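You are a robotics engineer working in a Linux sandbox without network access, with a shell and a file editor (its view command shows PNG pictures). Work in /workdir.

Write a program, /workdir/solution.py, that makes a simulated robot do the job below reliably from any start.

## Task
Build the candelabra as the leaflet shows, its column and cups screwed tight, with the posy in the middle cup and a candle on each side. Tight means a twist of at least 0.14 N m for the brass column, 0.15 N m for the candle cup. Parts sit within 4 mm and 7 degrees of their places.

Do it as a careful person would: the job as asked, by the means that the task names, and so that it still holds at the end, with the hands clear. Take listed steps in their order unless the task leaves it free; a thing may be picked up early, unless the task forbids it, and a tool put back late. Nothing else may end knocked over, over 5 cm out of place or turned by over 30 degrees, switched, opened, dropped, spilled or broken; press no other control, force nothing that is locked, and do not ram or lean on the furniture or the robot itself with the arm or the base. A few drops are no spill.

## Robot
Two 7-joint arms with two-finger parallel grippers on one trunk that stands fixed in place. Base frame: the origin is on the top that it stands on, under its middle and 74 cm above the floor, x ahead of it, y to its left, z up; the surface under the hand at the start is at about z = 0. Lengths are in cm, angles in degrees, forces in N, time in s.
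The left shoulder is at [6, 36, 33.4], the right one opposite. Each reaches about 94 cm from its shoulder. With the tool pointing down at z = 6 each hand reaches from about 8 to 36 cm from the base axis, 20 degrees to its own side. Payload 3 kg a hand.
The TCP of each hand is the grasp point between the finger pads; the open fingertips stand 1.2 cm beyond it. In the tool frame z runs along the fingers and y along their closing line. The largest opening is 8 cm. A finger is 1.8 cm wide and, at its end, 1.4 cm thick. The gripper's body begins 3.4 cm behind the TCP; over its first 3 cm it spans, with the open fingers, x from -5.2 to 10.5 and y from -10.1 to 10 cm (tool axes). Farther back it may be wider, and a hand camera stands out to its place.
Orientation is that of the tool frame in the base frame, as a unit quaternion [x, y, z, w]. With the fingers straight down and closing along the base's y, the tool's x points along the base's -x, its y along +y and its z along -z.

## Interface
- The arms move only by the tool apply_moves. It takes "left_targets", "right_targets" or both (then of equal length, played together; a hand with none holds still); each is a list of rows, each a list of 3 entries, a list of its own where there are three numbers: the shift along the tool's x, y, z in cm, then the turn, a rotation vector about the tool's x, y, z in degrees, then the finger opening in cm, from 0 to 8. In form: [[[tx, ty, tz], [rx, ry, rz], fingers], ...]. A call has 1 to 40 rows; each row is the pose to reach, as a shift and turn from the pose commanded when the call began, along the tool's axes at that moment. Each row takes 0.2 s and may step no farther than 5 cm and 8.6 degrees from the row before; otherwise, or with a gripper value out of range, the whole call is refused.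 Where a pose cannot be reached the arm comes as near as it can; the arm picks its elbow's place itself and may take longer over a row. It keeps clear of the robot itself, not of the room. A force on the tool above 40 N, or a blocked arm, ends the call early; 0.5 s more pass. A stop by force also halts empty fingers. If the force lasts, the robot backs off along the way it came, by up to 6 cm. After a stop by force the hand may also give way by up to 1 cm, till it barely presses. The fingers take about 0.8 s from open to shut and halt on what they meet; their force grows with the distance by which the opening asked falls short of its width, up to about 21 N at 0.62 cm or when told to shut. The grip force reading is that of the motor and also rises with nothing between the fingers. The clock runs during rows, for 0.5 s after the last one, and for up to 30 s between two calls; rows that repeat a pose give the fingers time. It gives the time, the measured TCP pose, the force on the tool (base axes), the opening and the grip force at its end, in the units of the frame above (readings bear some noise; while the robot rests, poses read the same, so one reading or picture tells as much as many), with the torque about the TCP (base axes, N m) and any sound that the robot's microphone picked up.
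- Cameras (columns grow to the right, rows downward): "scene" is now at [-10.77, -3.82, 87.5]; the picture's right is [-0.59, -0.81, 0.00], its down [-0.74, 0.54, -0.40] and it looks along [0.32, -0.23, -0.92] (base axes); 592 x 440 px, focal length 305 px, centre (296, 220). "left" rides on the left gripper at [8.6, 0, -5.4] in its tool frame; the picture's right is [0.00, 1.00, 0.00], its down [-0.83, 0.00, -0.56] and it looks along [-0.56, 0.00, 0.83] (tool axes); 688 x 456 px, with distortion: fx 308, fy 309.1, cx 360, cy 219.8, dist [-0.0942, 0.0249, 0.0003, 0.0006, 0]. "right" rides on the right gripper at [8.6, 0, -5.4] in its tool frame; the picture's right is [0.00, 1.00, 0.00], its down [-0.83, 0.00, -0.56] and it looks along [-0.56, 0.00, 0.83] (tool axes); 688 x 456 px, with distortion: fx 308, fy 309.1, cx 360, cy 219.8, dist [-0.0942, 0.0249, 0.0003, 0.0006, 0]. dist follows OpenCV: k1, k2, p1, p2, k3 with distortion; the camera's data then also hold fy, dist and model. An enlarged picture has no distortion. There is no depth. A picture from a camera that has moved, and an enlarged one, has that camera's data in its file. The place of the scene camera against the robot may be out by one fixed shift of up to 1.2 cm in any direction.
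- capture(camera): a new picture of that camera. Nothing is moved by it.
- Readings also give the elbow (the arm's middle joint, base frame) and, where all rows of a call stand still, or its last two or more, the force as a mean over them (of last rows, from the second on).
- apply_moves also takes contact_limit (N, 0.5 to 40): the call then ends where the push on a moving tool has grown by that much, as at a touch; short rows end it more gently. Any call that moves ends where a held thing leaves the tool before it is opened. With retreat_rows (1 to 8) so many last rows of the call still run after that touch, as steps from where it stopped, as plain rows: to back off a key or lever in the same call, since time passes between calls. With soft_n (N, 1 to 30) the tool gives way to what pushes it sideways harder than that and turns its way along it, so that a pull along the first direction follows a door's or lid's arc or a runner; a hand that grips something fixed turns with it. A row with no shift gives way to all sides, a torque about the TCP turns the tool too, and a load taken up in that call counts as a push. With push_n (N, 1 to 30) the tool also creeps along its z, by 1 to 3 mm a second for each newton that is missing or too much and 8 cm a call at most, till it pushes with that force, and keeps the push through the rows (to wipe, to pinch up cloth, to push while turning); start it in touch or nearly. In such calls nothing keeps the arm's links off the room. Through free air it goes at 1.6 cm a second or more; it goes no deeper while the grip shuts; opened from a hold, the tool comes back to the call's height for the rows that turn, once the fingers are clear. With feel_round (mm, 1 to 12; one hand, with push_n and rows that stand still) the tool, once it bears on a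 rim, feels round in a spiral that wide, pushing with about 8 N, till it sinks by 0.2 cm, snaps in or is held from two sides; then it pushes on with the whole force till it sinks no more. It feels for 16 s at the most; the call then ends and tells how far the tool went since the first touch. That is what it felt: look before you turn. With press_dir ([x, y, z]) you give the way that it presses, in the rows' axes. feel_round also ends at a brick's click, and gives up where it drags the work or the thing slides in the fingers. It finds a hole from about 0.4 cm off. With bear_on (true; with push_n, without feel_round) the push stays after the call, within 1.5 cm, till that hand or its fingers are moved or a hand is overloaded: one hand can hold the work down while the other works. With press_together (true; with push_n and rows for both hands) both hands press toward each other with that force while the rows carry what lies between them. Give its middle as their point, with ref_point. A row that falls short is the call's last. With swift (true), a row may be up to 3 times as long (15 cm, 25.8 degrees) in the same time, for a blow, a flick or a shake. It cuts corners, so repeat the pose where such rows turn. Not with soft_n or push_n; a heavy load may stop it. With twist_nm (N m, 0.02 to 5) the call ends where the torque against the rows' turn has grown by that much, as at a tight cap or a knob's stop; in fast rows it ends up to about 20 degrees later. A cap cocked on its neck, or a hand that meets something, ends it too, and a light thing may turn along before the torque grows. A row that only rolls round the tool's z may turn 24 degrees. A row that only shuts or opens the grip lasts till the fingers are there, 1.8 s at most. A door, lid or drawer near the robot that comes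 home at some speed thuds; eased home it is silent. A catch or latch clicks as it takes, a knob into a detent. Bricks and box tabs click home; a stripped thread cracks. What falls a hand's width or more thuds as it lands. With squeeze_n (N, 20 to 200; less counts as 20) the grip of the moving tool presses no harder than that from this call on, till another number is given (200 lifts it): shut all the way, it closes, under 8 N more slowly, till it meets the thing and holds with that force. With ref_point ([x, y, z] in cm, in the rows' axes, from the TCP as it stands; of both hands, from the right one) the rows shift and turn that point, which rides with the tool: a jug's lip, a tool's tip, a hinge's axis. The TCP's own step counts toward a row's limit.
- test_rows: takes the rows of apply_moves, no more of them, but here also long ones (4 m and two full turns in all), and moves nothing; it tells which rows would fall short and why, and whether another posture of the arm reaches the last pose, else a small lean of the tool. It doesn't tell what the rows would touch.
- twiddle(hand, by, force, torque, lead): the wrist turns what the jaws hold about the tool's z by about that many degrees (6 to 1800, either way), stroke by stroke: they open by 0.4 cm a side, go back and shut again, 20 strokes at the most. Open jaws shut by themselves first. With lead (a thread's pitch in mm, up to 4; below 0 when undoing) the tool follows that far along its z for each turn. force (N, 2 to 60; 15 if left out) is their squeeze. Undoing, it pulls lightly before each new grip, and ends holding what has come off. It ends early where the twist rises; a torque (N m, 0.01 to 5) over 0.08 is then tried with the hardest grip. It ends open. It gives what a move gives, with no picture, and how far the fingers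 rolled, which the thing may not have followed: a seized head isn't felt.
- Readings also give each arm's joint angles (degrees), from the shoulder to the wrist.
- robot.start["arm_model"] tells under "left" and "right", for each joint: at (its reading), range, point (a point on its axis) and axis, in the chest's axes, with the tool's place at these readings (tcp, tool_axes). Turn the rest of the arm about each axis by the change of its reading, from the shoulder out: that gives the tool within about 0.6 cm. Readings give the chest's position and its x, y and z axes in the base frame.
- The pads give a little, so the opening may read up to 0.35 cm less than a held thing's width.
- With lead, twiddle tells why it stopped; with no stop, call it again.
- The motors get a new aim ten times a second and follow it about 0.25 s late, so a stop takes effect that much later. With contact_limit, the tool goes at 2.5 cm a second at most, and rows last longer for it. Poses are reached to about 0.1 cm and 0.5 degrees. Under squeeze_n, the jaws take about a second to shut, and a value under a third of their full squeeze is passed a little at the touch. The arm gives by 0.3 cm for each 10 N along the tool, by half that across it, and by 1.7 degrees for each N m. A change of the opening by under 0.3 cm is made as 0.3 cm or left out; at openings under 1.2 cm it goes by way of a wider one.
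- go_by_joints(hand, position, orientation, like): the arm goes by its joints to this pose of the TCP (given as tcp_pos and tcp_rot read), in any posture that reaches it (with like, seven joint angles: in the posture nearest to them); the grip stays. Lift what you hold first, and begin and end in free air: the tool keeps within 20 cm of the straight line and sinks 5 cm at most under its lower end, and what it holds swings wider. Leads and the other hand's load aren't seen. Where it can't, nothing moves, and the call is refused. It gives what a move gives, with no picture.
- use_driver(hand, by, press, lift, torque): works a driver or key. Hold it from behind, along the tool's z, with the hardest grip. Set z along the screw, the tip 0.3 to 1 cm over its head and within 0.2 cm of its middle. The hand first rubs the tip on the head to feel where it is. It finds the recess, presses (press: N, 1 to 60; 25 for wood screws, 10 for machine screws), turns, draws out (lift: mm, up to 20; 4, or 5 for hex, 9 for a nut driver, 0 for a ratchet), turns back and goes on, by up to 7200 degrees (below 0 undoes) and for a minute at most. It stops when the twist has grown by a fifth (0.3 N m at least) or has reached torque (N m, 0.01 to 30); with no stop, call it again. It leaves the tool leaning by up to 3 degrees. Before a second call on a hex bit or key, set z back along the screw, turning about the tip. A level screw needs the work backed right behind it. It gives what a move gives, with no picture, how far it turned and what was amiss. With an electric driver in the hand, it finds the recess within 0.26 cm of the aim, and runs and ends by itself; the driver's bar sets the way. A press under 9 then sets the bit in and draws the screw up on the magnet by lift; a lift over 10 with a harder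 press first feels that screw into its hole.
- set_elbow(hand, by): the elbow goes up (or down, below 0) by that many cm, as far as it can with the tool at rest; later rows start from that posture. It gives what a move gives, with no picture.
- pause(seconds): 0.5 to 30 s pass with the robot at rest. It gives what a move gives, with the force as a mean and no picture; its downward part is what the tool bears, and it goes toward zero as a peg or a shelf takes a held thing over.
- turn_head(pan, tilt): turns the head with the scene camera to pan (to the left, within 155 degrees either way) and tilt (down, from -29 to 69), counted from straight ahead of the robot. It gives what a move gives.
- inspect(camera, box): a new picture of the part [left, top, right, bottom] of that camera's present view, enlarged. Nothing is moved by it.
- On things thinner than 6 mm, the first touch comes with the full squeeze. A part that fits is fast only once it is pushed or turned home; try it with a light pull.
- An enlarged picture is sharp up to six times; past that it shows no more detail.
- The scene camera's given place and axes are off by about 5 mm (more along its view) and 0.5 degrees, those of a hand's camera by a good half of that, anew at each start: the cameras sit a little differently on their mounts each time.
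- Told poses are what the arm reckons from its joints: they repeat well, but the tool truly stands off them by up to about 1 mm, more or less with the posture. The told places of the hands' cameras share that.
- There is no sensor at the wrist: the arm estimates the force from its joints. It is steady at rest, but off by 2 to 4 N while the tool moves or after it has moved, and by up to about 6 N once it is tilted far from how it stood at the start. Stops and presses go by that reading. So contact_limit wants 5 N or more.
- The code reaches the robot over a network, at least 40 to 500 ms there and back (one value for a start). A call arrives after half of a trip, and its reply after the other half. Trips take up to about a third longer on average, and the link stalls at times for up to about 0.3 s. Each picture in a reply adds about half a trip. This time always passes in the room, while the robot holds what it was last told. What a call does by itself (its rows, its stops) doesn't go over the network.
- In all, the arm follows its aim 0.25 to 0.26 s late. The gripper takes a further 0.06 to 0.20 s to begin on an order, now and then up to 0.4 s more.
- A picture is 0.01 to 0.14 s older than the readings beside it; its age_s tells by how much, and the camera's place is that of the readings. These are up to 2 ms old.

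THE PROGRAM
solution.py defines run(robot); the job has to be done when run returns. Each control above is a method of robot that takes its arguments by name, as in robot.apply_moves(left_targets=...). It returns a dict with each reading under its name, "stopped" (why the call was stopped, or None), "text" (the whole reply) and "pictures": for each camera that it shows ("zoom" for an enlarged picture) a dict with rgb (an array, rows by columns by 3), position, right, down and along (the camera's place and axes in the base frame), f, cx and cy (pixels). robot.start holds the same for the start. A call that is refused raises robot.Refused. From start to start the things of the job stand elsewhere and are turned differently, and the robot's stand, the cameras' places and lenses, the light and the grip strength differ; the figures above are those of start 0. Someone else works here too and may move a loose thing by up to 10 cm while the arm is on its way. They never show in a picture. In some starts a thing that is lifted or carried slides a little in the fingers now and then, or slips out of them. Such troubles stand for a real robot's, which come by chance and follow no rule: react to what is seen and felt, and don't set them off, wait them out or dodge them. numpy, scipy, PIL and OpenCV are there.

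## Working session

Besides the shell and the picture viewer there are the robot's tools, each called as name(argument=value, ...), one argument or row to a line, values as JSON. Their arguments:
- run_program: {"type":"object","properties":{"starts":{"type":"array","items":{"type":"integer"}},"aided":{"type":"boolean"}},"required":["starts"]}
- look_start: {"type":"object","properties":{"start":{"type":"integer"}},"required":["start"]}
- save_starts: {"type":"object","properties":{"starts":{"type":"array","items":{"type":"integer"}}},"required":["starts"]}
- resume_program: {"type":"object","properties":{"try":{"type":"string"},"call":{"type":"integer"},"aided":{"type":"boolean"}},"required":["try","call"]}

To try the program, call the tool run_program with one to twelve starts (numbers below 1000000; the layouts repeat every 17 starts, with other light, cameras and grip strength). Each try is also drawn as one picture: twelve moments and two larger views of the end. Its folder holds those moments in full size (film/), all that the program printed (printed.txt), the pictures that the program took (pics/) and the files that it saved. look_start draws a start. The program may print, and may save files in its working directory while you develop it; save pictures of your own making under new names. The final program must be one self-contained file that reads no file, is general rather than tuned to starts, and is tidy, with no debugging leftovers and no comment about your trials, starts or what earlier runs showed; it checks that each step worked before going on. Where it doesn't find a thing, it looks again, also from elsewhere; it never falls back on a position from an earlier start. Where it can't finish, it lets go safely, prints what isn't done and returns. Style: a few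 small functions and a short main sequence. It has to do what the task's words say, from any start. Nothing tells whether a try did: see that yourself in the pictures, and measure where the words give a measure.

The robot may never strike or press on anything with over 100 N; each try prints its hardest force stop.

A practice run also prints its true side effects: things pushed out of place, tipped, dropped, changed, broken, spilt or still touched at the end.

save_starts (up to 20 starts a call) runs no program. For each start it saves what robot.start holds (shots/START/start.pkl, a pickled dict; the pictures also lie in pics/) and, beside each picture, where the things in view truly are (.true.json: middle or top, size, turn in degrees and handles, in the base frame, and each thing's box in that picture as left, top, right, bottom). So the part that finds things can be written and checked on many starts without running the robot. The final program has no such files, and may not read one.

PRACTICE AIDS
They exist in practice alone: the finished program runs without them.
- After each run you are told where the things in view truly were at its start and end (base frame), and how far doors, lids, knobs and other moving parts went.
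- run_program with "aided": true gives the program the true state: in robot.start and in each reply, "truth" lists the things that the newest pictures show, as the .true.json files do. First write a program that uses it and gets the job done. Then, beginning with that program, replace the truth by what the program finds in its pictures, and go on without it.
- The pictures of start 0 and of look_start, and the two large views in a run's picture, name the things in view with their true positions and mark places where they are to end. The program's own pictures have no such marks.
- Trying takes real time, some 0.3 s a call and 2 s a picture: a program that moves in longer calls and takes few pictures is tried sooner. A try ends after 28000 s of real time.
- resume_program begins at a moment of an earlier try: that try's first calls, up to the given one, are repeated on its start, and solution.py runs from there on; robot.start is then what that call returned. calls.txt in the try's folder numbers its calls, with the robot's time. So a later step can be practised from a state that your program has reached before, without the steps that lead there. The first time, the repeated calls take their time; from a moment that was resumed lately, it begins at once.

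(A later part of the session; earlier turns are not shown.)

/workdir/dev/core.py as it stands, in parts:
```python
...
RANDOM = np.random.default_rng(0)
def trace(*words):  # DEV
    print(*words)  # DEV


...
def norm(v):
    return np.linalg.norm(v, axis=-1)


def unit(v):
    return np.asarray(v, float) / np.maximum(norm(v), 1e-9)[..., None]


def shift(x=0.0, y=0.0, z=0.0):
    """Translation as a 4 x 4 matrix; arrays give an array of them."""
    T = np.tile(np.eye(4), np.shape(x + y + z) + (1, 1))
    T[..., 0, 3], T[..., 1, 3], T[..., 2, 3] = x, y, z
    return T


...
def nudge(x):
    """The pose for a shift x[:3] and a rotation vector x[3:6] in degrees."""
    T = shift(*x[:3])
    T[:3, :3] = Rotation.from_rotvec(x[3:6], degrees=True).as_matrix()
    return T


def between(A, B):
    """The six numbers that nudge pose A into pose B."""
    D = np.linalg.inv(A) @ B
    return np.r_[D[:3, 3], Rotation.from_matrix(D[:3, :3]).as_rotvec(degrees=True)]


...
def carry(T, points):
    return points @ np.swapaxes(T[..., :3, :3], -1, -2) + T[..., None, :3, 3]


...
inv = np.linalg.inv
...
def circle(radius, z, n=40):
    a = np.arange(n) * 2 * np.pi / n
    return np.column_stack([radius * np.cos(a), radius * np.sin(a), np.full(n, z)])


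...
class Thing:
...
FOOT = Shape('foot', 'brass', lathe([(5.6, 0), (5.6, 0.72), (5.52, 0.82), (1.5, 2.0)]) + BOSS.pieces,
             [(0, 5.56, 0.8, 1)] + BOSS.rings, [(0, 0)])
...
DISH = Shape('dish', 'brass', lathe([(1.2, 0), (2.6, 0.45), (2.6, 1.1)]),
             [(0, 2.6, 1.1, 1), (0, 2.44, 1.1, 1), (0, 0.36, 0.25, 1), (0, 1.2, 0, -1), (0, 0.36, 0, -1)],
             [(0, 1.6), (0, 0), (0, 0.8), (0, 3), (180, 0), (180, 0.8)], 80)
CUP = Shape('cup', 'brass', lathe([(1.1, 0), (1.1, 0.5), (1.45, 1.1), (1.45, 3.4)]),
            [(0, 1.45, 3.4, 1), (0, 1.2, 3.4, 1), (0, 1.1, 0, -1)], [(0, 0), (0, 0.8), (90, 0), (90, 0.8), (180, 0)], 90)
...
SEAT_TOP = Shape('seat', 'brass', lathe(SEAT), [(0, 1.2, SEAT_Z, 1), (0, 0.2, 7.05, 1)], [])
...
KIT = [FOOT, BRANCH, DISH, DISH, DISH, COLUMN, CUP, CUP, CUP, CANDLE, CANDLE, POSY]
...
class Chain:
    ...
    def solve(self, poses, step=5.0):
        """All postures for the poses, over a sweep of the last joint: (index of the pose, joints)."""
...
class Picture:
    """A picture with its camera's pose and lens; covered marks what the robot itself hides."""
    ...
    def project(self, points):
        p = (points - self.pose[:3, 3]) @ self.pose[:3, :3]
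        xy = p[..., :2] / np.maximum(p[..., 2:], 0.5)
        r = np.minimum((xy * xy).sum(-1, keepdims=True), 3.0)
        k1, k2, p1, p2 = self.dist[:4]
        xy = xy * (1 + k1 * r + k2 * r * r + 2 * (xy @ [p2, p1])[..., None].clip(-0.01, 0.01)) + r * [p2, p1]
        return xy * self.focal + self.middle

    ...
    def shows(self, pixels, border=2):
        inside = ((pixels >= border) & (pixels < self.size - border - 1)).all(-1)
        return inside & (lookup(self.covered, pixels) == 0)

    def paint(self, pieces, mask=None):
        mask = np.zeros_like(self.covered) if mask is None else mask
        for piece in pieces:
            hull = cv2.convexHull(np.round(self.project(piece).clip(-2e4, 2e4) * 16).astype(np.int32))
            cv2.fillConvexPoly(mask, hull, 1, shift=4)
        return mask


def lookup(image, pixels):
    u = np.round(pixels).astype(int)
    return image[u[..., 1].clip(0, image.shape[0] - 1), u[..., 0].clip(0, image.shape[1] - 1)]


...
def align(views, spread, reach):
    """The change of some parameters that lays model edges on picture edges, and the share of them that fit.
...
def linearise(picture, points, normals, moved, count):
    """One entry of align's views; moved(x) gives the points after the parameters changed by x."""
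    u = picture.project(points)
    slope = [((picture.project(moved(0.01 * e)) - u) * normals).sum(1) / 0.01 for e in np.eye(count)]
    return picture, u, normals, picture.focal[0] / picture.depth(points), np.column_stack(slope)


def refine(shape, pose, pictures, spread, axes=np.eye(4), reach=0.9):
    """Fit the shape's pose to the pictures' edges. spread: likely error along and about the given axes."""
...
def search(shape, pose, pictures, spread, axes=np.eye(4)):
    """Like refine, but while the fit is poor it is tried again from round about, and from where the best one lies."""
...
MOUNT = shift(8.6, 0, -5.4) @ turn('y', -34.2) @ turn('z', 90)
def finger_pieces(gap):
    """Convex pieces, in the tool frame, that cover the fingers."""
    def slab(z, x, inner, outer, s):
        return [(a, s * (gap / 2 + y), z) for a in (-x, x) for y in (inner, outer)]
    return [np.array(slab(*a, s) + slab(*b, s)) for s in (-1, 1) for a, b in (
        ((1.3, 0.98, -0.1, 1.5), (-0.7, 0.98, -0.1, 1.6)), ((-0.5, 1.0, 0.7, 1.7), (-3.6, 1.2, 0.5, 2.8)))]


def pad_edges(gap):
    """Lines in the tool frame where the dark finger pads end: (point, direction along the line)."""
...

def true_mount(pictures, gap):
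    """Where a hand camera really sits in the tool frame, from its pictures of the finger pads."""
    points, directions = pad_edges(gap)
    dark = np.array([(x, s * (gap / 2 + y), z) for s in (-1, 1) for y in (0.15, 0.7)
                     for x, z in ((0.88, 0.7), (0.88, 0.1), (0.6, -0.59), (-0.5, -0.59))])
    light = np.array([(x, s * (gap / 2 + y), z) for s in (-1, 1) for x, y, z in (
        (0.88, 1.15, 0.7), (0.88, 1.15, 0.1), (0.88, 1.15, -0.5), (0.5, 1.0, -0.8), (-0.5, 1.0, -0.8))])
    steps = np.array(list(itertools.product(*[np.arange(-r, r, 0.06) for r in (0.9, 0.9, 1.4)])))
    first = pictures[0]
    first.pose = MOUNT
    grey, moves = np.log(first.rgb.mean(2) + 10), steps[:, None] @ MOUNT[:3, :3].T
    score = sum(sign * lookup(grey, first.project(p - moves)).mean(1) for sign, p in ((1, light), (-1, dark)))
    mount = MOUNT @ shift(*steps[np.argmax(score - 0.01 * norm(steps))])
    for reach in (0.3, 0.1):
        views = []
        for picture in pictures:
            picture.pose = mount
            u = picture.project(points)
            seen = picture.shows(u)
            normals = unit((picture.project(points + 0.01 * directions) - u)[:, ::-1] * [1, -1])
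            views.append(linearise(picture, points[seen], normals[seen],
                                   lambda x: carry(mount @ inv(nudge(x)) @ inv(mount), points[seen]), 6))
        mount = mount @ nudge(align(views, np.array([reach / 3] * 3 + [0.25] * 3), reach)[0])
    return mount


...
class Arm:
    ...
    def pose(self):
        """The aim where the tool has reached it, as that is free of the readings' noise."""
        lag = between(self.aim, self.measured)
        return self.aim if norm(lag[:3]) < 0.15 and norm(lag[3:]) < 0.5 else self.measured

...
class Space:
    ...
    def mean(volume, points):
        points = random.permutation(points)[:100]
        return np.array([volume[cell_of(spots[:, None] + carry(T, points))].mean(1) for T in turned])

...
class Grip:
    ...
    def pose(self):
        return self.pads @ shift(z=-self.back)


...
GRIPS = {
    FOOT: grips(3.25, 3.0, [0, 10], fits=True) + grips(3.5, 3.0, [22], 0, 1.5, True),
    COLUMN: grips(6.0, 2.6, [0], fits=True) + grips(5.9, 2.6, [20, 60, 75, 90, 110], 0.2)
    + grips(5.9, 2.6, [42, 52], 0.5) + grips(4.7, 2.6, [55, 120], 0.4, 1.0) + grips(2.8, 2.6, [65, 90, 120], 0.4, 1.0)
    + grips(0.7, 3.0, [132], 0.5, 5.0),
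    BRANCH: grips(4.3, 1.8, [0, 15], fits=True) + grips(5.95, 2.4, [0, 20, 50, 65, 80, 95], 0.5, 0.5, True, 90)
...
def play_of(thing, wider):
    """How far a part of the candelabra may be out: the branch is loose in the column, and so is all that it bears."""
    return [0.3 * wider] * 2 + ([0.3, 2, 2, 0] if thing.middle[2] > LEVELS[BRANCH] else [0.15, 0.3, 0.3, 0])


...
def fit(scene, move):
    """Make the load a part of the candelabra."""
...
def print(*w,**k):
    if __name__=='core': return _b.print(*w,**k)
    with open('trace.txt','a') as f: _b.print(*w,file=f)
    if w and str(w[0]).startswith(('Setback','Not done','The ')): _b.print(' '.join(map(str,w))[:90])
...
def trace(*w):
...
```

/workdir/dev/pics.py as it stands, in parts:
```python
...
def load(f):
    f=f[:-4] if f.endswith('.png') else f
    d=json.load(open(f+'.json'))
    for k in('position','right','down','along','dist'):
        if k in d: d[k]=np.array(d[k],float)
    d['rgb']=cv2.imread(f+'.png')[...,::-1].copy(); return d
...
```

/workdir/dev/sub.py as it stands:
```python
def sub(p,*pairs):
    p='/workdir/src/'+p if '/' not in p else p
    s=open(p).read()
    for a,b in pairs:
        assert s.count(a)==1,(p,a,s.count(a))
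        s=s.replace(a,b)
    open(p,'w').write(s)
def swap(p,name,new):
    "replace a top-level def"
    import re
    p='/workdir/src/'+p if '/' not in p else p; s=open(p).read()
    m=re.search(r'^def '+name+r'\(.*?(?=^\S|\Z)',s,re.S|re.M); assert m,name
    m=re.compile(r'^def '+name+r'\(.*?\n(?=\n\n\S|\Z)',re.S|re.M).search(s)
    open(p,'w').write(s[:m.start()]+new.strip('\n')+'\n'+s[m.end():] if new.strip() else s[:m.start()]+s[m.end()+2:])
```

```bash
cd /workdir && cat > dev/tset.py <<'EOF'
"the close-up fits of a run with their pictures and truth"
from mock import *
import re,os
def calls_of(run):
    f=open(f'/workdir/runs/{run}/calls.pkl','rb'); C=[]
    while 1:
        try: C.append(pickle.load(f))
        except EOFError: return C
def vec(s): return np.array([float(x) for x in re.findall(r'-?\d+\.\d*',s)])
def shots_of(run):
    "per picture: dict(t,arm,file,gap,meas)"
    fs=sorted((f for f in glob.glob(f'/workdir/runs/{run}/pics/*.json') if not os.path.basename(f).startswith('000')),key=lambda f:int(os.path.basename(f).split('_')[0]))
    now={}; out=[]
    for c,a,r in calls_of(run):
        now.update(r)
        if c in('inspect','capture'):
            n=a['camera']; T=nudge(np.r_[now[n+'_tcp_pos'],Rotation.from_quat(now[n+'_tcp_rot']).as_rotvec(degrees=True)]) if n+'_tcp_pos' in now else None
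            out.append(dict(t=now.get('t',0),arm=n,file=fs[len(out)],gap=now.get(n+'_finger_gap',8),meas=T,zoom=c=='inspect'))
    assert len(out)==len(fs),(len(out),len(fs))
    return out
_M={}
def mounts(run):
    if run not in _M: _M[run]=pickle.load(open(sorted(glob.glob(f'/workdir/runs/{run}/state_*'))[0],'rb'))['arms']
    return _M[run]
def picture_of(run,s,mask=True,load=None,mount=None):
    j=json.load(open(s['file'])); j['rgb']=np.array(Image.open(s['file'][:-4]+'png'))[...,:3]
    m,cast=mounts(run)[s['arm']=='right'][:2]; p=Picture(j,s['meas']@(m if mount is None else mount),cast); p.age=j.get('age_s')
    if load: p.covered=cv2.dilate(p.paint([carry(s['meas'],x) for x in load.pieces]),np.ones((15,15)))
    if mask: p.paint([carry(s['meas'],x) for x in finger_pieces(s['gap'])],p.covered)
    return p
SHP={s.name:s for s in KIT+[SEAT_TOP]}
def fits_of(run):
    "per traced fit: dict(tag,shape,t,mid,moved,q,truth,shots,move)"
    S=[s for s in shots_of(run) if s['zoom']][4:]; out=[]; i=0; move=None
    for l in open(f'/workdir/runs/{run}/trace.txt'):
        if 'MOVE' in l: move=l
        m=re.match(r'\[ *(\d+)\] +(look|load|support|sight) (\w+) (\[.*?\]) moved (\[.*?\]) (\S+)deg q (\S+) x (\S+) *(err .*)?',l)
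        y=re.match(r'\[ *(\d+)\] +yaw',l)
        if y and not m:
            t=int(y.group(1))
            while i<len(S) and S[i]['t']<t-.6: i+=1
        if not m: continue
        t=int(m.group(1)); tag=m.group(2)
        while i<len(S) and S[i]['t']<t-(9 if tag=='support' else .6): i+=1
        if tag=='support':
            n=2 if SHP[m.group(3)] in(FOOT,SEAT_TOP,DISH) else 1
            while i+n-1<len(S) and S[i+n-1]['t']<t-.6: i+=1
        else: n=1
        shots=S[i:i+n]; i+=n
        mid=vec(m.group(4))
        out.append(dict(run=run,tag=tag,shape=SHP[m.group(3)],t=t,mid=mid,moved=vec(m.group(5)),q=float(m.group(7)),truth=mid-vec(m.group(9)) if m.group(9) else None,shots=shots,move=move))
    return out
RUNS38=[os.path.basename(d) for d in sorted(glob.glob('/workdir/runs/038_start*'))]
EOF
cat > /tmp/q.py <<'EOF'
from tset import *
for run in RUNS38:
    F=fits_of(run); print(run,len(F),sum(not f['shots'] or abs(f['shots'][-1]['t']-f['t'])>.7 for f in F))
run='038_start49'; now={}
for i,(c,a,r) in enumerate(calls_of(run)):
    now.update(r); r=now
    if 711<r.get('t',0)<744: print(i+1,c,round(r['t'],2),np.array(r['left_tcp_pos']),Rotation.from_quat(r['left_tcp_rot']).as_euler('ZYX',True).round(2),np.array(r['left_wrist_force']),np.round(r['left_joint angles']))
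EOF
./py /tmp/q.py | cut -c1-220
```

```text
038_start35 80 0
038_start39 85 0
038_start40 34 0
038_start41 1 0
038_start42 67 0
038_start44 70 0
038_start45 36 0
038_start46 26 0
038_start48 95 0
038_start49 82 0
415 go_by_joints 711.5 [19.93 -4.42 20.16] [ 73.74   0.16 179.98] [-0.1  2.   0.6] [ 45.  -9.  27. 150.   7.  38. -40.]
416 inspect 711.5 [19.93 -4.42 20.16] [ 73.74   0.16 179.98] [-0.1  2.   0.6] [ 45.  -9.  27. 150.   7.  38. -40.]
417 apply_moves 713.7 [19.87 -4.4  20.05] [  29.18    0.22 -179.94] [-1.9  0.9  2. ] [ 49.  -9.  22. 150.   6.  38. -84.]
418 inspect 713.7 [19.87 -4.4  20.05] [  29.18    0.22 -179.94] [-1.9  0.9  2. ] [ 49.  -9.  22. 150.   6.  38. -84.]
419 apply_moves 716.9 [19.88 -4.45 20.05] [ 118.66    0.47 -179.88] [ 0.3  1.4 -0.2] [ 40. -10.  32. 150.   8.  38.   4.]
420 inspect 716.9 [19.88 -4.45 20.05] [ 118.66    0.47 -179.88] [ 0.3  1.4 -0.2] [ 40. -10.  32. 150.   8.  38.   4.]
421 apply_moves 721.6 [19.91 -4.42 20.13] [  28.96    0.42 -179.77] [-0.1  0.5 -0.1] [ 49.  -9.  23. 150.   6.  39. -84.]
422 inspect 721.6 [19.91 -4.42 20.13] [  28.96    0.42 -179.77] [-0.1  0.5 -0.1] [ 49.  -9.  23. 150.   6.  39. -84.]
423 apply_moves 724.9 [19.9  -4.41 20.12] [ 118.66    0.63 -179.84] [-0.2  1.6 -0.5] [ 40. -10.  32. 150.   9.  38.   3.]
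424 inspect 724.9 [19.9  -4.41 20.12] [ 118.66    0.63 -179.84] [-0.2  1.6 -0.5] [ 40. -10.  32. 150.   9.  38.   3.]
425 apply_moves 728.2 [19.91 -4.39 20.13] [  28.96    0.53 -179.75] [-1.8  0.7 -0.4] [ 49.  -9.  23. 150.   6.  39. -85.]
426 inspect 728.2 [19.91 -4.39 20.13] [  28.96    0.53 -179.75] [-1.8  0.7 -0.4] [ 49.  -9.  23. 150.   6.  39. -85.]
427 apply_moves 731.5 [19.92 -4.44 20.06] [ 118.56    0.73 -179.9 ] [-0.8  0.5 -0.6] [ 40. -10.  32. 150.   8.  38.   4.]
428 inspect 731.5 [19.92 -4.44 20.06] [ 118.56    0.73 -179.9 ] [-0.8  0.5 -0.6] [ 40. -10.  32. 150.   8.  38.   4.]
429 inspect 731.5 [19.92 -4.44 20.06] [ 118.56    0.73 -179.9 ] [-0.8  0.5 -0.6] [ 40. -10.  32. 150.   8.  38.   4.]
430 apply_moves 733.8 [20.1  -4.54 19.11] [118.98   0.2  179.88] [0.3 1.5 1.2] [ 39.  -8.  33. 150.   7.  36.   5.]
431 apply_moves 735.6 [20.07 -4.55 17.41] [118.98   0.2  179.88] [-0.3  1.9  0. ] [ 38.  -5.  33. 150.   5.  34.   7.]
432 apply_moves 738.5 [20.14 -4.64 16.58] [118.98   0.2  179.88] [-0.1  2.4  1.1] [ 38.  -3.  33. 150.   3.  32.   8.]
433 apply_moves 741.5 [20.04 -4.54 16.57] [ 29.07   0.5  179.89] [0.4 2.7 2. ] [ 42.  -3.  29. 151.   4.  32. -83.]
434 inspect 741.5 [20.04 -4.54 16.57] [ 29.07   0.5  179.89] [0.4 2.7 2. ] [ 42.  -3.  29. 151.   4.  32. -83.]
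435 apply_moves 743.2 [19.99 -4.53 16.48] [ 28.96   0.5  179.89] [-0.4  2.   1.2] [ 42.  -3.  29. 151.   4.  32. -83.]
436 inspect 743.2 [19.99 -4.53 16.48] [ 28.96   0.5  179.89] [-0.4  2.   1.2] [ 42.  -3.  29. 151.   4.  32. -83.]
```

```bash
cd /workdir && cat > /tmp/q.py <<'EOF'
from tset import *
def nominal(f):
    m=re.search(r'lean (\S+) z(\S+)',f['move']); name=f['move'].split()[f['move'].split().index('MOVE')+1]; sh=SHP[name]
    lean,z=float(m.group(1)),float(m.group(2))
    c=[g for g in GRIPS[sh] if abs(g.pads[2,3]-z)<.06 and abs(np.degrees(np.arctan2(g.pose[2,0],-g.pose[2,2]))-lean)<.6]
    return Thing(sh,inv(c[0].pose)) if c else None
for run in RUNS38:
  for f in fits_of(run):
    if f['tag']=='support' and f['shape'] in(DISH,FOOT):
        ld=nominal(f); ps=[picture_of(run,s,load=ld) for s in f['shots']]
        P=shift(*f['mid']-[0,0,f['shape'].height/2]); w=play_of(Thing(f['shape'],P),1)
        r=[refine(f['shape'],P,p,w) for p in (ps,ps[:1],ps[1:])]
        print(run[4:],f['t'],f['shape'],f['shots'][0]['arm'][0],'was q%.2f'%f['q'],f['mid']-f['truth'],'|',*['q%.2f %s'%(q,Thing(f['shape'],p).middle-f['truth']) for p,q in r],[p.age for p in ps])
EOF
./py /tmp/q.py | cut -c1-220
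```

```text
start35 379 foot r was q0.82 [0.07 0.1  0.01] | q0.85 [-0.01  0.09  0.04] q0.90 [ 0.    0.13 -0.04] q0.93 [-0.05  0.08  0.  ] [0.042, 0.054]
start35 779 dish r was q0.72 [0.   0.02 0.05] | q0.93 [0.03 0.03 0.01] q0.97 [ 0.06  0.05 -0.01] q0.93 [ 0.03  0.03 -0.  ] [0.033, 0.048]
start35 959 dish l was q0.76 [0.01 0.05 0.04] | q0.76 [-0.04 -0.02  0.1 ] q0.74 [ 0.   -0.01  0.06] q0.76 [-0.04  0.    0.1 ] [0.038, 0.023]
start35 1232 dish l was q0.81 [ 0.08 -0.02  0.03] | q0.59 [ 0.07 -0.08  0.05] q0.84 [ 0.05 -0.1   0.05] q0.78 [ 0.07 -0.04  0.02] [0.033, 0.028]
start39 196 foot r was q0.90 [ 0.03 -0.04 -0.02] | q0.88 [-0.03  0.01 -0.05] q0.96 [-0.02 -0.02 -0.03] q0.85 [-0.02  0.03 -0.04] [0.032, 0.028]
start39 830 dish r was q0.79 [-0.04 -0.12 -0.06] | q0.84 [-0.06 -0.1  -0.  ] q0.95 [-0.07 -0.09  0.01] q0.86 [-0.08 -0.09 -0.08] [0.023, 0.055]
start39 1029 dish l was q0.74 [ 0.02 -0.04  0.03] | q0.78 [ 0.02 -0.03  0.03] q0.68 [ 0.04 -0.27 -0.25] q0.79 [ 0.04 -0.04 -0.  ] [0.035, 0.023]
start39 1289 dish r was q0.92 [ 0.05  0.   -0.12] | q0.89 [-0.04 -0.06 -0.08] q0.92 [-0.05 -0.05 -0.06] q0.90 [-0.06 -0.04 -0.11] [0.049, 0.037]
start40 198 foot r was q0.88 [-0.02 -0.02 -0.06] | q0.90 [-0.06 -0.03 -0.04] q0.95 [-0.05 -0.01 -0.08] q0.86 [-0.06 -0.03 -0.04] [0.108, 0.111]
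start42 257 foot r was q0.69 [0.02 0.1  0.04] | q0.72 [-0.04  0.07  0.03] q0.91 [-0.01  0.09 -0.04] q0.89 [-0.11  0.04 -0.03] [0.033, 0.031]
start42 652 dish l was q0.90 [ 0.    0.07 -0.11] | q0.86 [-0.02  0.13 -0.08] q0.85 [-0.02  0.13 -0.07] q0.85 [-0.02  0.14 -0.07] [0.042, 0.023]
start42 854 dish r was q0.92 [0.02 0.12 0.12] | q0.93 [0.05 0.11 0.07] q0.92 [0.03 0.11 0.09] q0.72 [-0.01  0.21 -0.12] [0.042, 0.056]
start42 1116 dish r was q0.67 [0.02 0.05 0.11] | q0.96 [-0.    0.09  0.  ] q0.94 [ 0.    0.08 -0.03] q0.97 [-0.    0.08  0.01] [0.034, 0.035]
start44 386 foot l was q0.79 [ 0.01 -0.01  0.03] | q0.85 [-0.   -0.06 -0.01] q0.90 [-0.03  0.01  0.06] q0.96 [-0.01 -0.08  0.  ] [0.034, 0.027]
start44 827 dish l was q0.66 [ 0.03 -0.08 -0.07] | q0.61 [ 0.06 -0.06 -0.02] q0.85 [ 0.12 -0.01  0.06] q0.92 [-0.01  0.03  0.08] [0.036, 0.046]
start44 1048 dish r was q0.83 [ 0.   -0.01 -0.01] | q0.92 [ 0.03 -0.04  0.03] q0.84 [ 0.05 -0.01  0.01] q0.95 [ 0.02 -0.04  0.01] [0.046, 0.018]
start44 1348 dish r was q0.90 [-0.01  0.04 -0.04] | q0.93 [-0.03  0.04 -0.02] q0.92 [ 0.    0.04 -0.06] q0.96 [-0.03  0.02 -0.  ] [0.038, 0.024]
start45 212 foot r was q0.89 [ 0.07  0.01 -0.02] | q0.91 [0.1  0.01 0.01] q0.94 [ 0.1  -0.01  0.04] q0.92 [ 0.08  0.02 -0.01] [0.033, 0.027]
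start46 210 foot r was q0.72 [0.03 0.08 0.08] | q0.72 [0.01 0.02 0.06] q0.90 [ 0.03  0.09 -0.01] q0.86 [-0.07  0.01 -0.03] [0.032, 0.02]
start48 255 foot r was q0.71 [-0.02 -0.03  0.06] | q0.89 [0.02 0.03 0.06] q0.94 [0.03 0.04 0.04] q0.90 [-0.01  0.04  0.03] [0.104, 0.111]
start48 573 dish l was q0.57 [ 0.02  0.   -0.19] | q0.60 [ 0.06  0.01 -0.2 ] q0.50 [ 0.14  0.04 -0.14] q0.93 [-0.14  0.06  0.06] [0.115, 0.105]
start48 581 dish l was q0.76 [ 0.02  0.   -0.26] | q0.77 [ 0.04 -0.   -0.22] q0.96 [0.08 0.17 0.09] q0.95 [-0.09  0.05  0.  ] [0.105, 0.119]
start48 589 dish l was q0.60 [ 0.03  0.05 -0.19] | q0.63 [ 0.05  0.02 -0.2 ] q0.88 [0.08 0.21 0.1 ] q0.93 [-0.12  0.06  0.05] [0.107, 0.12]
start48 737 dish r was q0.82 [ 0.01 -0.02  0.08] | q0.72 [ 0.03 -0.    0.02] q0.87 [ 0.02  0.06 -0.01] q0.78 [ 0.03 -0.01  0.02] [0.118, 0.098]
start48 1156 dish l was q0.68 [ 0.16 -0.04 -0.25] | q0.54 [-0.03  0.09 -0.06] q0.88 [0.1  0.16 0.1 ] q0.93 [-0.14  0.09  0.07] [0.12, 0.096]
start48 1170 dish l was q0.57 [ 0.1  -0.06 -0.2 ] | q0.57 [0.08 0.14 0.06] q0.86 [0.08 0.16 0.09] q0.94 [-0.12  0.07  0.07] [0.123, 0.093]
start48 1177 dish l was q0.77 [-0.01 -0.04 -0.21] | q0.67 [ 0.2  -0.02 -0.21] q0.73 [ 0.19 -0.03 -0.21] q0.92 [-0.11  0.07  0.04] [0.111, 0.102]
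start48 1185 dish l was q0.57 [0.1  0.14 0.09] | q0.55 [ 0.19 -0.01 -0.2 ] q0.86 [0.09 0.15 0.1 ] q0.94 [-0.11  0.07  0.04] [0.107, 0.097]
start48 1206 dish l was q0.57 [-0.15  0.1  -0.02] | q0.55 [-0.03  0.13 -0.07] q0.86 [0.09 0.19 0.08] q0.92 [-0.13  0.09  0.08] [0.117, 0.112]
start48 1214 dish l was q0.77 [ 0.09 -0.01 -0.22] | q0.76 [ 0.05  0.   -0.24] q0.93 [0.11 0.18 0.07] q0.92 [-0.09  0.06  0.02] [0.093, 0.117]
start48 1222 dish l was q0.59 [ 0.01 -0.01 -0.23] | q0.59 [ 0.05  0.   -0.21] q0.85 [0.1  0.19 0.1 ] q0.92 [-0.13  0.06  0.06] [0.091, 0.104]
start48 1331 dish l was q0.57 [ 0.06 -0.01 -0.14] | q0.59 [0.1  0.14 0.03] q0.88 [0.1  0.19 0.09] q0.92 [-0.12  0.1   0.06] [0.102, 0.102]
start48 1339 dish l was q0.72 [ 0.03 -0.06 -0.26] | q0.71 [ 0.05 -0.   -0.21] q0.96 [0.12 0.16 0.09] q0.92 [-0.12  0.08  0.05] [0.11, 0.1]
start48 1346 dish l was q0.60 [ 0.09 -0.05 -0.22] | q0.59 [ 0.07 -0.   -0.2 ] q0.87 [0.13 0.18 0.1 ] q0.91 [-0.14  0.08  0.06] [0.105, 0.096]
start48 1361 dish l was q0.58 [ 0.08 -0.01 -0.22] | q0.53 [-0.02  0.11 -0.07] q0.67 [ 0.21 -0.05 -0.24] q0.91 [-0.12  0.1   0.06] [0.111, 0.114]
start48 1369 dish l was q0.75 [ 0.07  0.07 -0.15] | q0.73 [ 0.05  0.01 -0.2 ] q0.95 [0.11 0.16 0.08] q0.93 [-0.1   0.09  0.03] [0.101, 0.101]
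start48 1376 dish l was q0.57 [0.11 0.15 0.07] | q0.57 [ 0.16 -0.   -0.2 ] q0.85 [0.11 0.16 0.08] q0.92 [-0.11  0.08  0.05] [0.122, 0.099]
start49 308 foot r was q0.84 [0.01 0.04 0.02] | q0.85 [-0.   -0.    0.02] q0.90 [ 0.05  0.04 -0.03] q0.85 [-0.03  0.02 -0.01] [0.03, 0.036]
start49 717 dish l was q0.56 [0.21 0.   0.11] | q0.50 [ 0.11 -0.03 -0.18] q0.86 [0.19 0.04 0.08] q0.82 [0.07 0.17 0.04] [0.052, 0.044]
start49 725 dish l was q0.82 [ 0.17  0.01 -0.02] | q0.65 [ 0.12  0.02 -0.06] q0.95 [0.21 0.03 0.08] q0.95 [0.1  0.13 0.04] [0.048, 0.027]
start49 732 dish l was q0.59 [ 0.16  0.   -0.03] | q0.53 [ 0.11  0.04 -0.02] q0.83 [0.21 0.06 0.09] q0.81 [0.09 0.18 0.07] [0.023, 0.025]
start49 864 dish r was q0.86 [-0.06 -0.04  0.11] | q0.88 [-0.06 -0.03  0.06] q0.95 [-0.05 -0.02  0.04] q0.88 [-0.07 -0.01  0.04] [0.04, 0.053]
start49 1512 dish r was q0.68 [0.04 0.   0.05] | q0.74 [0.02 0.   0.09] q0.89 [ 0.04 -0.02  0.01] q0.76 [ 0.08  0.16 -0.26] [0.023, 0.049]
```

```bash
cd /workdir && cat >> dev/tset.py <<'EOF'
def nominal(f):
    m=re.search(r'lean (\S+) z(\S+)',f['move']); name=f['move'].split()[f['move'].split().index('MOVE')+1]; sh=SHP[name]
    lean,z=float(m.group(1)),float(m.group(2))
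    c=[g for g in GRIPS[sh] if abs(g.pads[2,3]-z)<.06 and abs(np.degrees(np.arctan2(g.pose[2,0],-g.pose[2,2]))-lean)<.6]
    return Thing(sh,inv(c[0].pose)) if c else None
EOF
cat > /tmp/q.py <<'EOF'
from tset import *
for run in RUNS38:
  rows={'left':[],'right':[]}
  for f in fits_of(run):
    if f['truth'] is None or f['shape'] not in(DISH,FOOT,CUP) or f['tag']=='load': continue
    if f['tag']=='sight' and 'MOVE cup' in f['move'] and f['shape'] is DISH: continue
    ld=nominal(f) if f['tag']=='support' else None
    P=shift(*f['truth']-[0,0,f['shape'].height/2]); w=[.2,.2,.2,1,1,0]
    for s in f['shots']:
        p,q=refine(f['shape'],P,[picture_of(run,s,load=ld)],w,reach=.5)
        if q>.8: rows[s['arm']].append((s['meas'][:3,:3],Thing(f['shape'],p).middle-f['truth']))
  for a,R in rows.items():
    if len(R)<6: continue
    A=np.vstack([np.hstack([r,np.eye(3)]) for r,e in R]); b=np.concatenate([e for r,e in R])
    x=np.linalg.solve(A.T@A+np.diag([.1,.1,.1,.3,.3,.3]),A.T@b)
    print(run[4:],a,len(R),'tool',x[:3],'world',x[3:],'res %.3f'%(A@x-b).std(),'mount',between(MOUNT,mounts(run)[a=='right'][0]))
EOF
./py /tmp/q.py | cut -c1-220
```

```text
start35 left 9 tool [-0.    0.02 -0.03] world [ 0.02 -0.01  0.02] res 0.036 mount [-0.24  0.01 -0.49  0.06  0.08  0.04]
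start35 right 15 tool [-0.02 -0.02  0.  ] world [-0.01  0.04  0.01] res 0.029 mount [-0.37  0.06 -0.27  0.06  0.06  0.14]
start39 left 7 tool [-0.04 -0.02 -0.05] world [-0.01 -0.02 -0.02] res 0.031 mount [-0.13 -0.15  0.96  0.07 -0.18 -0.06]
start39 right 17 tool [ 0.02  0.   -0.02] world [-0.01 -0.04 -0.04] res 0.042 mount [ 0.13  0.14  0.21  0.12 -0.01  0.02]
start42 left 14 tool [ 0.04 -0.01 -0.01] world [-0.05  0.02 -0.04] res 0.044 mount [ 0.09  0.13 -0.27  0.06 -0.18 -0.09]
start42 right 10 tool [-0.02 -0.01  0.01] world [-0.    0.07  0.01] res 0.030 mount [-0.39  0.32  0.07  0.08  0.    0.  ]
start44 left 12 tool [ 0.07  0.04 -0.05] world [ 0.02 -0.02  0.01] res 0.024 mount [ 0.28 -0.14 -0.77  0.07 -0.09  0.02]
start44 right 11 tool [-0.02  0.03 -0.04] world [ 0.   -0.02 -0.04] res 0.036 mount [ 0.12 -0.02 -0.63  0.02  0.01  0.01]
start48 left 41 tool [ 0.15  0.08 -0.07] world [0.04 0.01 0.01] res 0.023 mount [ 0.27  0.36 -0.5   0.09 -0.03  0.05]
start48 right 12 tool [-0.    0.01 -0.05] world [ 0.03  0.02 -0.  ] res 0.031 mount [ 0.47  0.1   0.58 -0.03 -0.07  0.03]
start49 left 10 tool [ 0.12  0.06 -0.05] world [0.05 0.02 0.02] res 0.024 mount [-0.    0.12 -0.15  0.07 -0.05  0.1 ]
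start49 right 12 tool [-0.01  0.   -0.08] world [-0.01  0.   -0.07] res 0.035 mount [ 0.17  0.23  0.56 -0.11  0.05  0.14]
```

```bash
cd /workdir && cat > /tmp/q.py <<'EOF'
from tset import *
ims=[]
for run,a in (('038_start48','left'),('038_start49','left'),('038_start39','left')):
    S=[s for s in shots_of(run) if s['arm']==a][:3]; m=mounts(run)[a=='right'][0]; row=[]
    for s in S[1:]:
        s['meas']=np.eye(4); p=picture_of(run,s,mask=False); im=p.rgb[...,::-1].astype(np.uint8).copy(); im=np.clip(im*1.6,0,255).astype(np.uint8)
        for u in p.project(pad_edges(s['gap'])[0]): cv2.circle(im,tuple(int(v) for v in u*16),20,(255,0,255),-1,cv2.LINE_AA,4)
        row.append(im); print(s['gap'],p.focal)
    ims.append(np.hstack(row))
cv2.imwrite('/tmp/m.png',np.vstack(ims))
EOF
./py /tmp/q.py | cut -c1-220
```

```text
8.0 [811.9 811.9]
8.0 [819.8 819.8]
8.0 [811.9 811.9]
8.0 [819.8 819.8]
8.0 [811.9 811.9]
8.0 [819.8 819.8]
```

View /tmp/m.png

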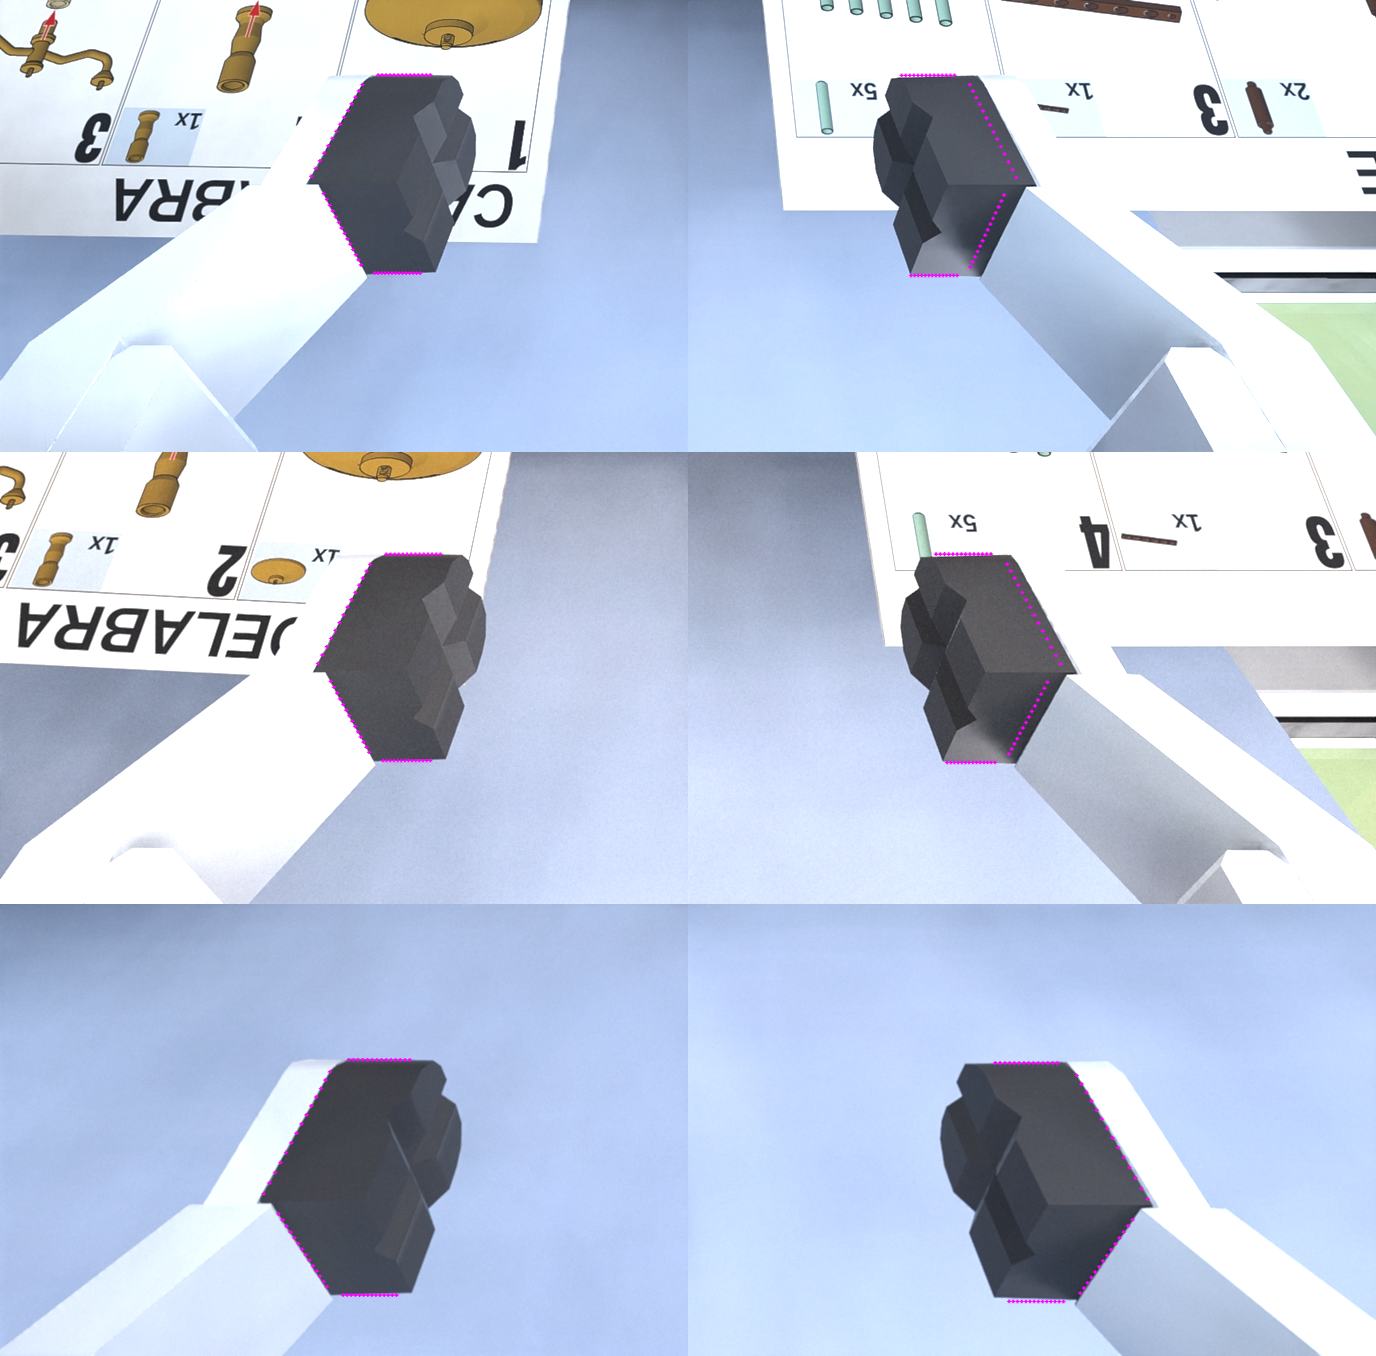

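```bash
cd /workdir && cat > /tmp/e1.py <<'EOF'
from sub import *
swap('d_see.py','true_mount','''
def fit_mount(mount, pictures, gap):
    """The mount, near the given one, that lays the pads' edges on those in the pictures, and the share that fit."""
    points, directions = pad_edges(gap)
    for reach in (0.3, 0.15, 0.08):
        views = []
        for picture in pictures:
            picture.pose = mount
            u = picture.project(points)
            seen = picture.shows(u)
            normals = unit((picture.project(points + 0.01 * directions) - u)[:, ::-1] * [1, -1])
            views.append(linearise(picture, points[seen], normals[seen],
                                   lambda x: carry(mount @ inv(nudge(x)) @ inv(mount), points[seen]), 6))
        x, quality = align(views, np.array([reach / 3] * 3 + [0.25] * 3), reach)
        mount = mount @ nudge(x)
    return mount, quality


def true_mount(pictures, gap):
    """Where a hand camera really sits in the tool frame, from its pictures of the dark pads on the light fingers."""
    dark = np.array([(x, s * (gap / 2 + y), z) for s in (-1, 1) for y in (0.15, 0.7)
                     for x, z in ((0.88, 0.7), (0.88, 0.1), (0.6, -0.59), (-0.5, -0.59))])
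    light = np.array([(x, s * (gap / 2 + y), z) for s in (-1, 1) for x, y, z in (
        (0.88, 1.15, 0.7), (0.88, 1.15, 0.1), (0.88, 1.15, -0.5), (0.5, 1.0, -0.8), (-0.5, 1.0, -0.8))])
    steps = np.array(list(itertools.product(*[np.arange(-r, r, 0.06) for r in (0.9, 0.9, 1.4)])))
    first = pictures[0]
    first.pose = MOUNT
    grey, moves = np.log(first.rgb.mean(2) + 10), steps[:, None] @ MOUNT[:3, :3].T
    score = sum(sign * lookup(grey, first.project(p - moves)).mean(1) for sign, p in ((1, light), (-1, dark)))
    rough = MOUNT @ shift(*steps[np.argmax(score - 0.01 * norm(steps))])
    fits = [fit_mount(rough @ shift(*RANDOM.normal(0, [0.05, 0.03, 0.2])), pictures, gap) for _ in range(16)]
    trace('mounts', np.round([quality for _, quality in fits], 2))
    best = max(quality for _, quality in fits)
    return MOUNT @ nudge(np.median([between(MOUNT, mount) for mount, quality in fits if quality > best - 0.04], axis=0))
''')
EOF
./py /tmp/e1.py; ./build; cat > /tmp/q.py <<'EOF'
from tset import *
import core
Q=[]
core.trace=lambda *w:Q.append(w[1])
for d in sorted(glob.glob('/workdir/runs/03[5678]_start*')):
    run=os.path.basename(d); fs=sorted(glob.glob(d+'/pics/*.json'),key=lambda f:int(os.path.basename(f).split('_')[0])); fs=[f for f in fs if not os.path.basename(f).startswith('000')][:6]
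    if not glob.glob(d+'/state_*') or 'left' not in fs[0]: continue
    line=run
    for i in (0,1):
        ps=[]
        for f in fs[3*i:3*i+3]:
            j=json.load(open(f)); j['rgb']=np.array(Image.open(f[:-4]+'png'))[...,:3]; ps.append(Picture(j,MOUNT))
        t=time.time(); m=true_mount(ps,8.0); old=mounts(run)[i][0]; q=Q[-1]
        line+=' | %s q %.2f n%d min %.2f'%((m-old)[:3,3],q.max(),(q>q.max()-.04).sum(),q.min())
    print(line,'%.1fs'%(time.time()-t))
EOF
./py /tmp/q.py | cut -c1-220
```

```text
035_start0 | [ 0.01  0.01 -0.  ] q 0.90 n10 min 0.50 | [ 0.01 -0.01  0.01] q 0.94 n10 min 0.76 0.5s
035_start12 | [ 0.   -0.    0.02] q 0.95 n11 min 0.63 | [ 0. -0. -0.] q 0.86 n13 min 0.42 0.5s
035_start13 | [0.   0.01 0.02] q 0.89 n5 min 0.62 | [-0.02  0.   -0.01] q 0.88 n14 min 0.67 0.5s
035_start3 | [0.   0.   0.01] q 0.89 n13 min 0.75 | [ 0.  0. -0.] q 0.89 n16 min 0.86 0.5s
035_start7 | [ 0.01 -0.01  0.01] q 0.90 n7 min 0.42 | [ 0.01  0.   -0.01] q 0.94 n8 min 0.43 0.5s
035_start9 | [-0.04 -0.04  0.03] q 0.92 n7 min 0.58 | [ 0.    0.01 -0.01] q 0.83 n9 min 0.39 0.5s
037_start0 | [ 0.01 -0.   -0.  ] q 0.90 n6 min 0.50 | [ 0.02 -0.    0.02] q 0.94 n8 min 0.46 0.5s
037_start1 | [-0.    0.01 -0.01] q 0.90 n4 min 0.46 | [-0.02 -0.   -0.02] q 0.89 n12 min 0.44 0.5s
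037_start13 | [ 0.   -0.    0.02] q 0.90 n1 min 0.52 | [-0.01  0.    0.  ] q 0.89 n14 min 0.48 0.5s
037_start14 | [ 0.   -0.01  0.  ] q 0.91 n11 min 0.69 | [ 0. -0. -0.] q 0.90 n13 min 0.46 0.5s
037_start16 | [ 0. -0. -0.] q 0.93 n5 min 0.46 | [ 0.   -0.01  0.01] q 0.83 n15 min 0.45 0.5s
037_start2 | [ 0.01  0.   -0.  ] q 0.91 n9 min 0.41 | [ 0.03  0.   -0.02] q 0.92 n2 min 0.46 0.5s
037_start3 | [0.01 0.01 0.01] q 0.88 n10 min 0.52 | [-0.   -0.01 -0.  ] q 0.88 n12 min 0.41 0.5s
037_start4 | [-0.01 -0.    0.  ] q 0.86 n12 min 0.43 | [-0.01  0.04  0.  ] q 0.88 n11 min 0.35 0.5s
037_start7 | [ 0.01 -0.    0.  ] q 0.88 n10 min 0.43 | [ 0.01 -0.    0.02] q 0.97 n1 min 0.45 0.5s
037_start9 | [-0.04 -0.03  0.02] q 0.92 n7 min 0.42 | [ 0.01  0.   -0.01] q 0.83 n15 min 0.38 0.5s
038_start35 | [-0.01  0.    0.01] q 0.82 n15 min 0.72 | [-0.01 -0.   -0.01] q 0.94 n13 min 0.46 0.5s
038_start39 | [-0.   -0.01  0.01] q 0.94 n8 min 0.40 | [ 0.01 -0.02  0.01] q 0.86 n10 min 0.39 0.5s
038_start40 | [0.01 0.   0.  ] q 0.92 n8 min 0.30 | [ 0.01 -0.   -0.  ] q 0.86 n14 min 0.76 0.5s
038_start41 | [0.01 0.01 0.01] q 0.92 n5 min 0.74 | [ 0.   -0.01  0.01] q 0.85 n12 min 0.61 0.5s
038_start42 | [0.   0.01 0.  ] q 0.88 n5 min 0.41 | [ 0.01  0.   -0.01] q 0.86 n11 min 0.44 0.5s
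038_start44 | [-0.09 -0.04  0.07] q 0.91 n9 min 0.45 | [ 0.   -0.01 -0.  ] q 0.88 n12 min 0.44 0.5s
038_start45 | [-0.   -0.01  0.02] q 0.90 n6 min 0.52 | [-0.    0.01  0.01] q 0.88 n11 min 0.43 0.5s
038_start46 | [-0.09 -0.08  0.08] q 0.88 n4 min 0.61 | [ 0.    0.01 -0.01] q 0.88 n16 min 0.87 0.5s
038_start48 | [-0.12 -0.07  0.11] q 0.89 n11 min 0.74 | [ 0.01 -0.01  0.02] q 0.90 n2 min 0.36 0.5s
038_start49 | [-0.08 -0.05  0.08] q 0.89 n9 min 0.74 | [0. 0. 0.] q 0.83 n13 min 0.68 0.5s
```

```bash
cd /workdir && sed -i 's/pictures, gap) for _ in range(16)/pictures, gap) for _ in range(24)/' src/d_see.py && ./build && cat > /tmp/q.py <<'EOF'
from tset import *
for run in ('038_start49','038_start40'):
    L=[l.split() for l in open(f'/workdir/runs/{run}/calls.txt')]; print(L[:2],len(L),len(calls_of(run)))
    P=[l for l in L if l[-1] in('inspect','capture')]; S=shots_of(run); print(len(P),len(S),[(p[:2],os.path.basename(s['file']),s['t']) for p,s in list(zip(P,S))[::40]])
EOF
./py /tmp/q.py | cut -c1-600; grep -h " load " runs/03[5-8]_start*/trace.txt | python3 -c "
import sys,re,numpy as np
for l in sys.stdin:
    v=[np.array([float(x) for x in re.findall(r'-?\d+\.\d*',s)]) for s in re.findall(r'\[[^\]]*\]',l)[1:]]
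    if len(v)==3 and (np.linalg.norm(v[1])>.45 or np.linalg.norm(v[2])>.45): print(re.sub(' +',' ',l).strip())
" | head -70
```

```text
[['1', '1.8', 's', 'apply_moves'], ['2', '1.9', 's', 'capture']] 1081 1081
226 226 [(['2', '1.9'], '002_left.json', 1.8), (['170', '324.9'], '200_zoom.json', 324.8), (['346', '582.4'], '387_zoom.json', 582.2), (['509', '871.6'], '558_zoom.json', 871.5), (['699', '1236.8'], '754_left.json', 1236.7), (['955', '1694.4'], '1017_zoom.json', 1694.2)]
[['1', '1.2', 's', 'apply_moves'], ['2', '1.2', 's', 'capture']] 562 562
136 136 [(['2', '1.2'], '002_left.json', 1.2), (['182', '283.4'], '212_zoom.json', 283.3), (['355', '557.0'], '397_zoom.json', 556.9), (['505', '818.3'], '554_left.json', 818.2)]
[ 2182] load candle [46.92 6.91 25.32] moved [-0.15 0.27 0.17] 2.1deg q 0.65 x 2.03 err [-0.18 0.41 -0.28]
[ 1373] load posy [23.05 6.54 22.76] moved [-0.39 -0.32 -1.09] 7.7deg q 0.60 x 1.96 err [-0.45 -0.26 -0.94]
[ 1419] load candle [21.41 9.41 25.02] moved [-0.22 -0.19 -0.13] 2.1deg q 0.63 x 1.96 err [-0.19 -0.19 1.62]
[ 1523] load candle [18.77 5.04 25.03] moved [-0.35 -0.76 0.01] 8.9deg q 0.47 x 1.96 err [-0.13 -0.16 2.03]
[ 1609] load candle [44.4 0.82 26.28] moved [ 0.07 -0.16 -0.07] 1.0deg q 0.75 x 2.02 err [-0.1 0.42 -0.22]
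[ 1616] load candle [44.35 0.99 26.32] moved [ 0.02 0.01 -0.03] 0.8deg q 0.88 x 2.02 err [-0.15 0.39 -0.28]
[ 1272] load posy [24.22 -2.55 25.03] moved [-0.65 -0.61 -0.02] 7.4deg q 0.26 x 1.96 err [-0.68 -0.55 0.13]
[ 1207] load posy [14.65 -1.09 25.57] moved [0.1 0.03 0.52] 0.2deg q 1.00 x 1.97 err [-0.05 0.01 0.07]
[ 1344] load posy [25.91 7.44 3.72] moved [ 0.91 -0.06 -0.52] 7.9deg q 0.21 x 1.95 err [ 0.91 -0.16 -0.28]
[ 1390] load posy [ 21.15 -10.33 25.55] moved [-0.08 -0.09 0.5 ] 0.1deg q 0.89 x 1.98 err [ 0.05 -0.03 -0.05]
[ 1615] load candle [ 42.65 -17.56 25.97] moved [-0.04 -0.02 -0.38] 3.2deg q 0.94 x 2.04 err [-0.15 -0.06 -0.53]
[ 302] load column [ 38.99 -16.57 2.86] moved [ 0.49 -0.07 -0.86] 1.3deg q 0.74 x 7.01 err [ 0.19 -0.07 -0.04]
[ 1200] load candle [14.2 9.29 25.79] moved [-0.03 0.1 -0.56] 1.3deg q 0.88 x 2.01 err [-0. 0.29 -0.61]
[ 1202] load candle [18.23 9.15 26.43] moved [ 0. -0.05 0.08] 0.3deg q 0.87 x 2.01 err [-0.07 0.25 -0.57]
[ 559] load dish [ 37. -16.31 18.21] moved [-0.02 0.07 0.01] 0.2deg q 0.78 x 5.08 err [ 0. -0.51 0.01]
[ 376] load branch [22.38 -2.95 16.76] moved [ 0.11 -0.08 0.54] 11.6deg q 0.69 x 1.78 err [-0.42 0.55 1.06]
[ 378] load branch [18.26 -2.86 16.27] moved [-0. 0.01 0.05] 0.4deg q 0.73 x 1.78 err [-0.34 0.34 1.27]
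[ 406] load branch [18.26 -2.85 16.29] moved [-0.01 0.02 0.07] 0.7deg q 0.75 x 1.78 err [-0.34 0.35 1.29]
[ 428] load branch [18.24 -2.75 16.51] moved [-0.03 0.12 0.28] 4.7deg q 0.71 x 1.78 err [-0.26 0.55 1.51]
[ 525] load branch [22.23 -2.57 17.47] moved [-0.16 0.27 0.34] 0.4deg q 0.37 x 1.78 err [-0.67 0.93 1.47]
[ 528] load branch [18.39 -2.94 16.5 ] moved [0.01 0.01 0.27] 5.5deg q 0.69 x 1.78 err [-0.41 0.66 1.5 ]
[ 555] load branch [18.67 -3.25 16.14] moved [ 0.3 -0.3 -0.08] 7.3deg q 0.44 x 1.76 err [-0.03 0.25 1.14]
```

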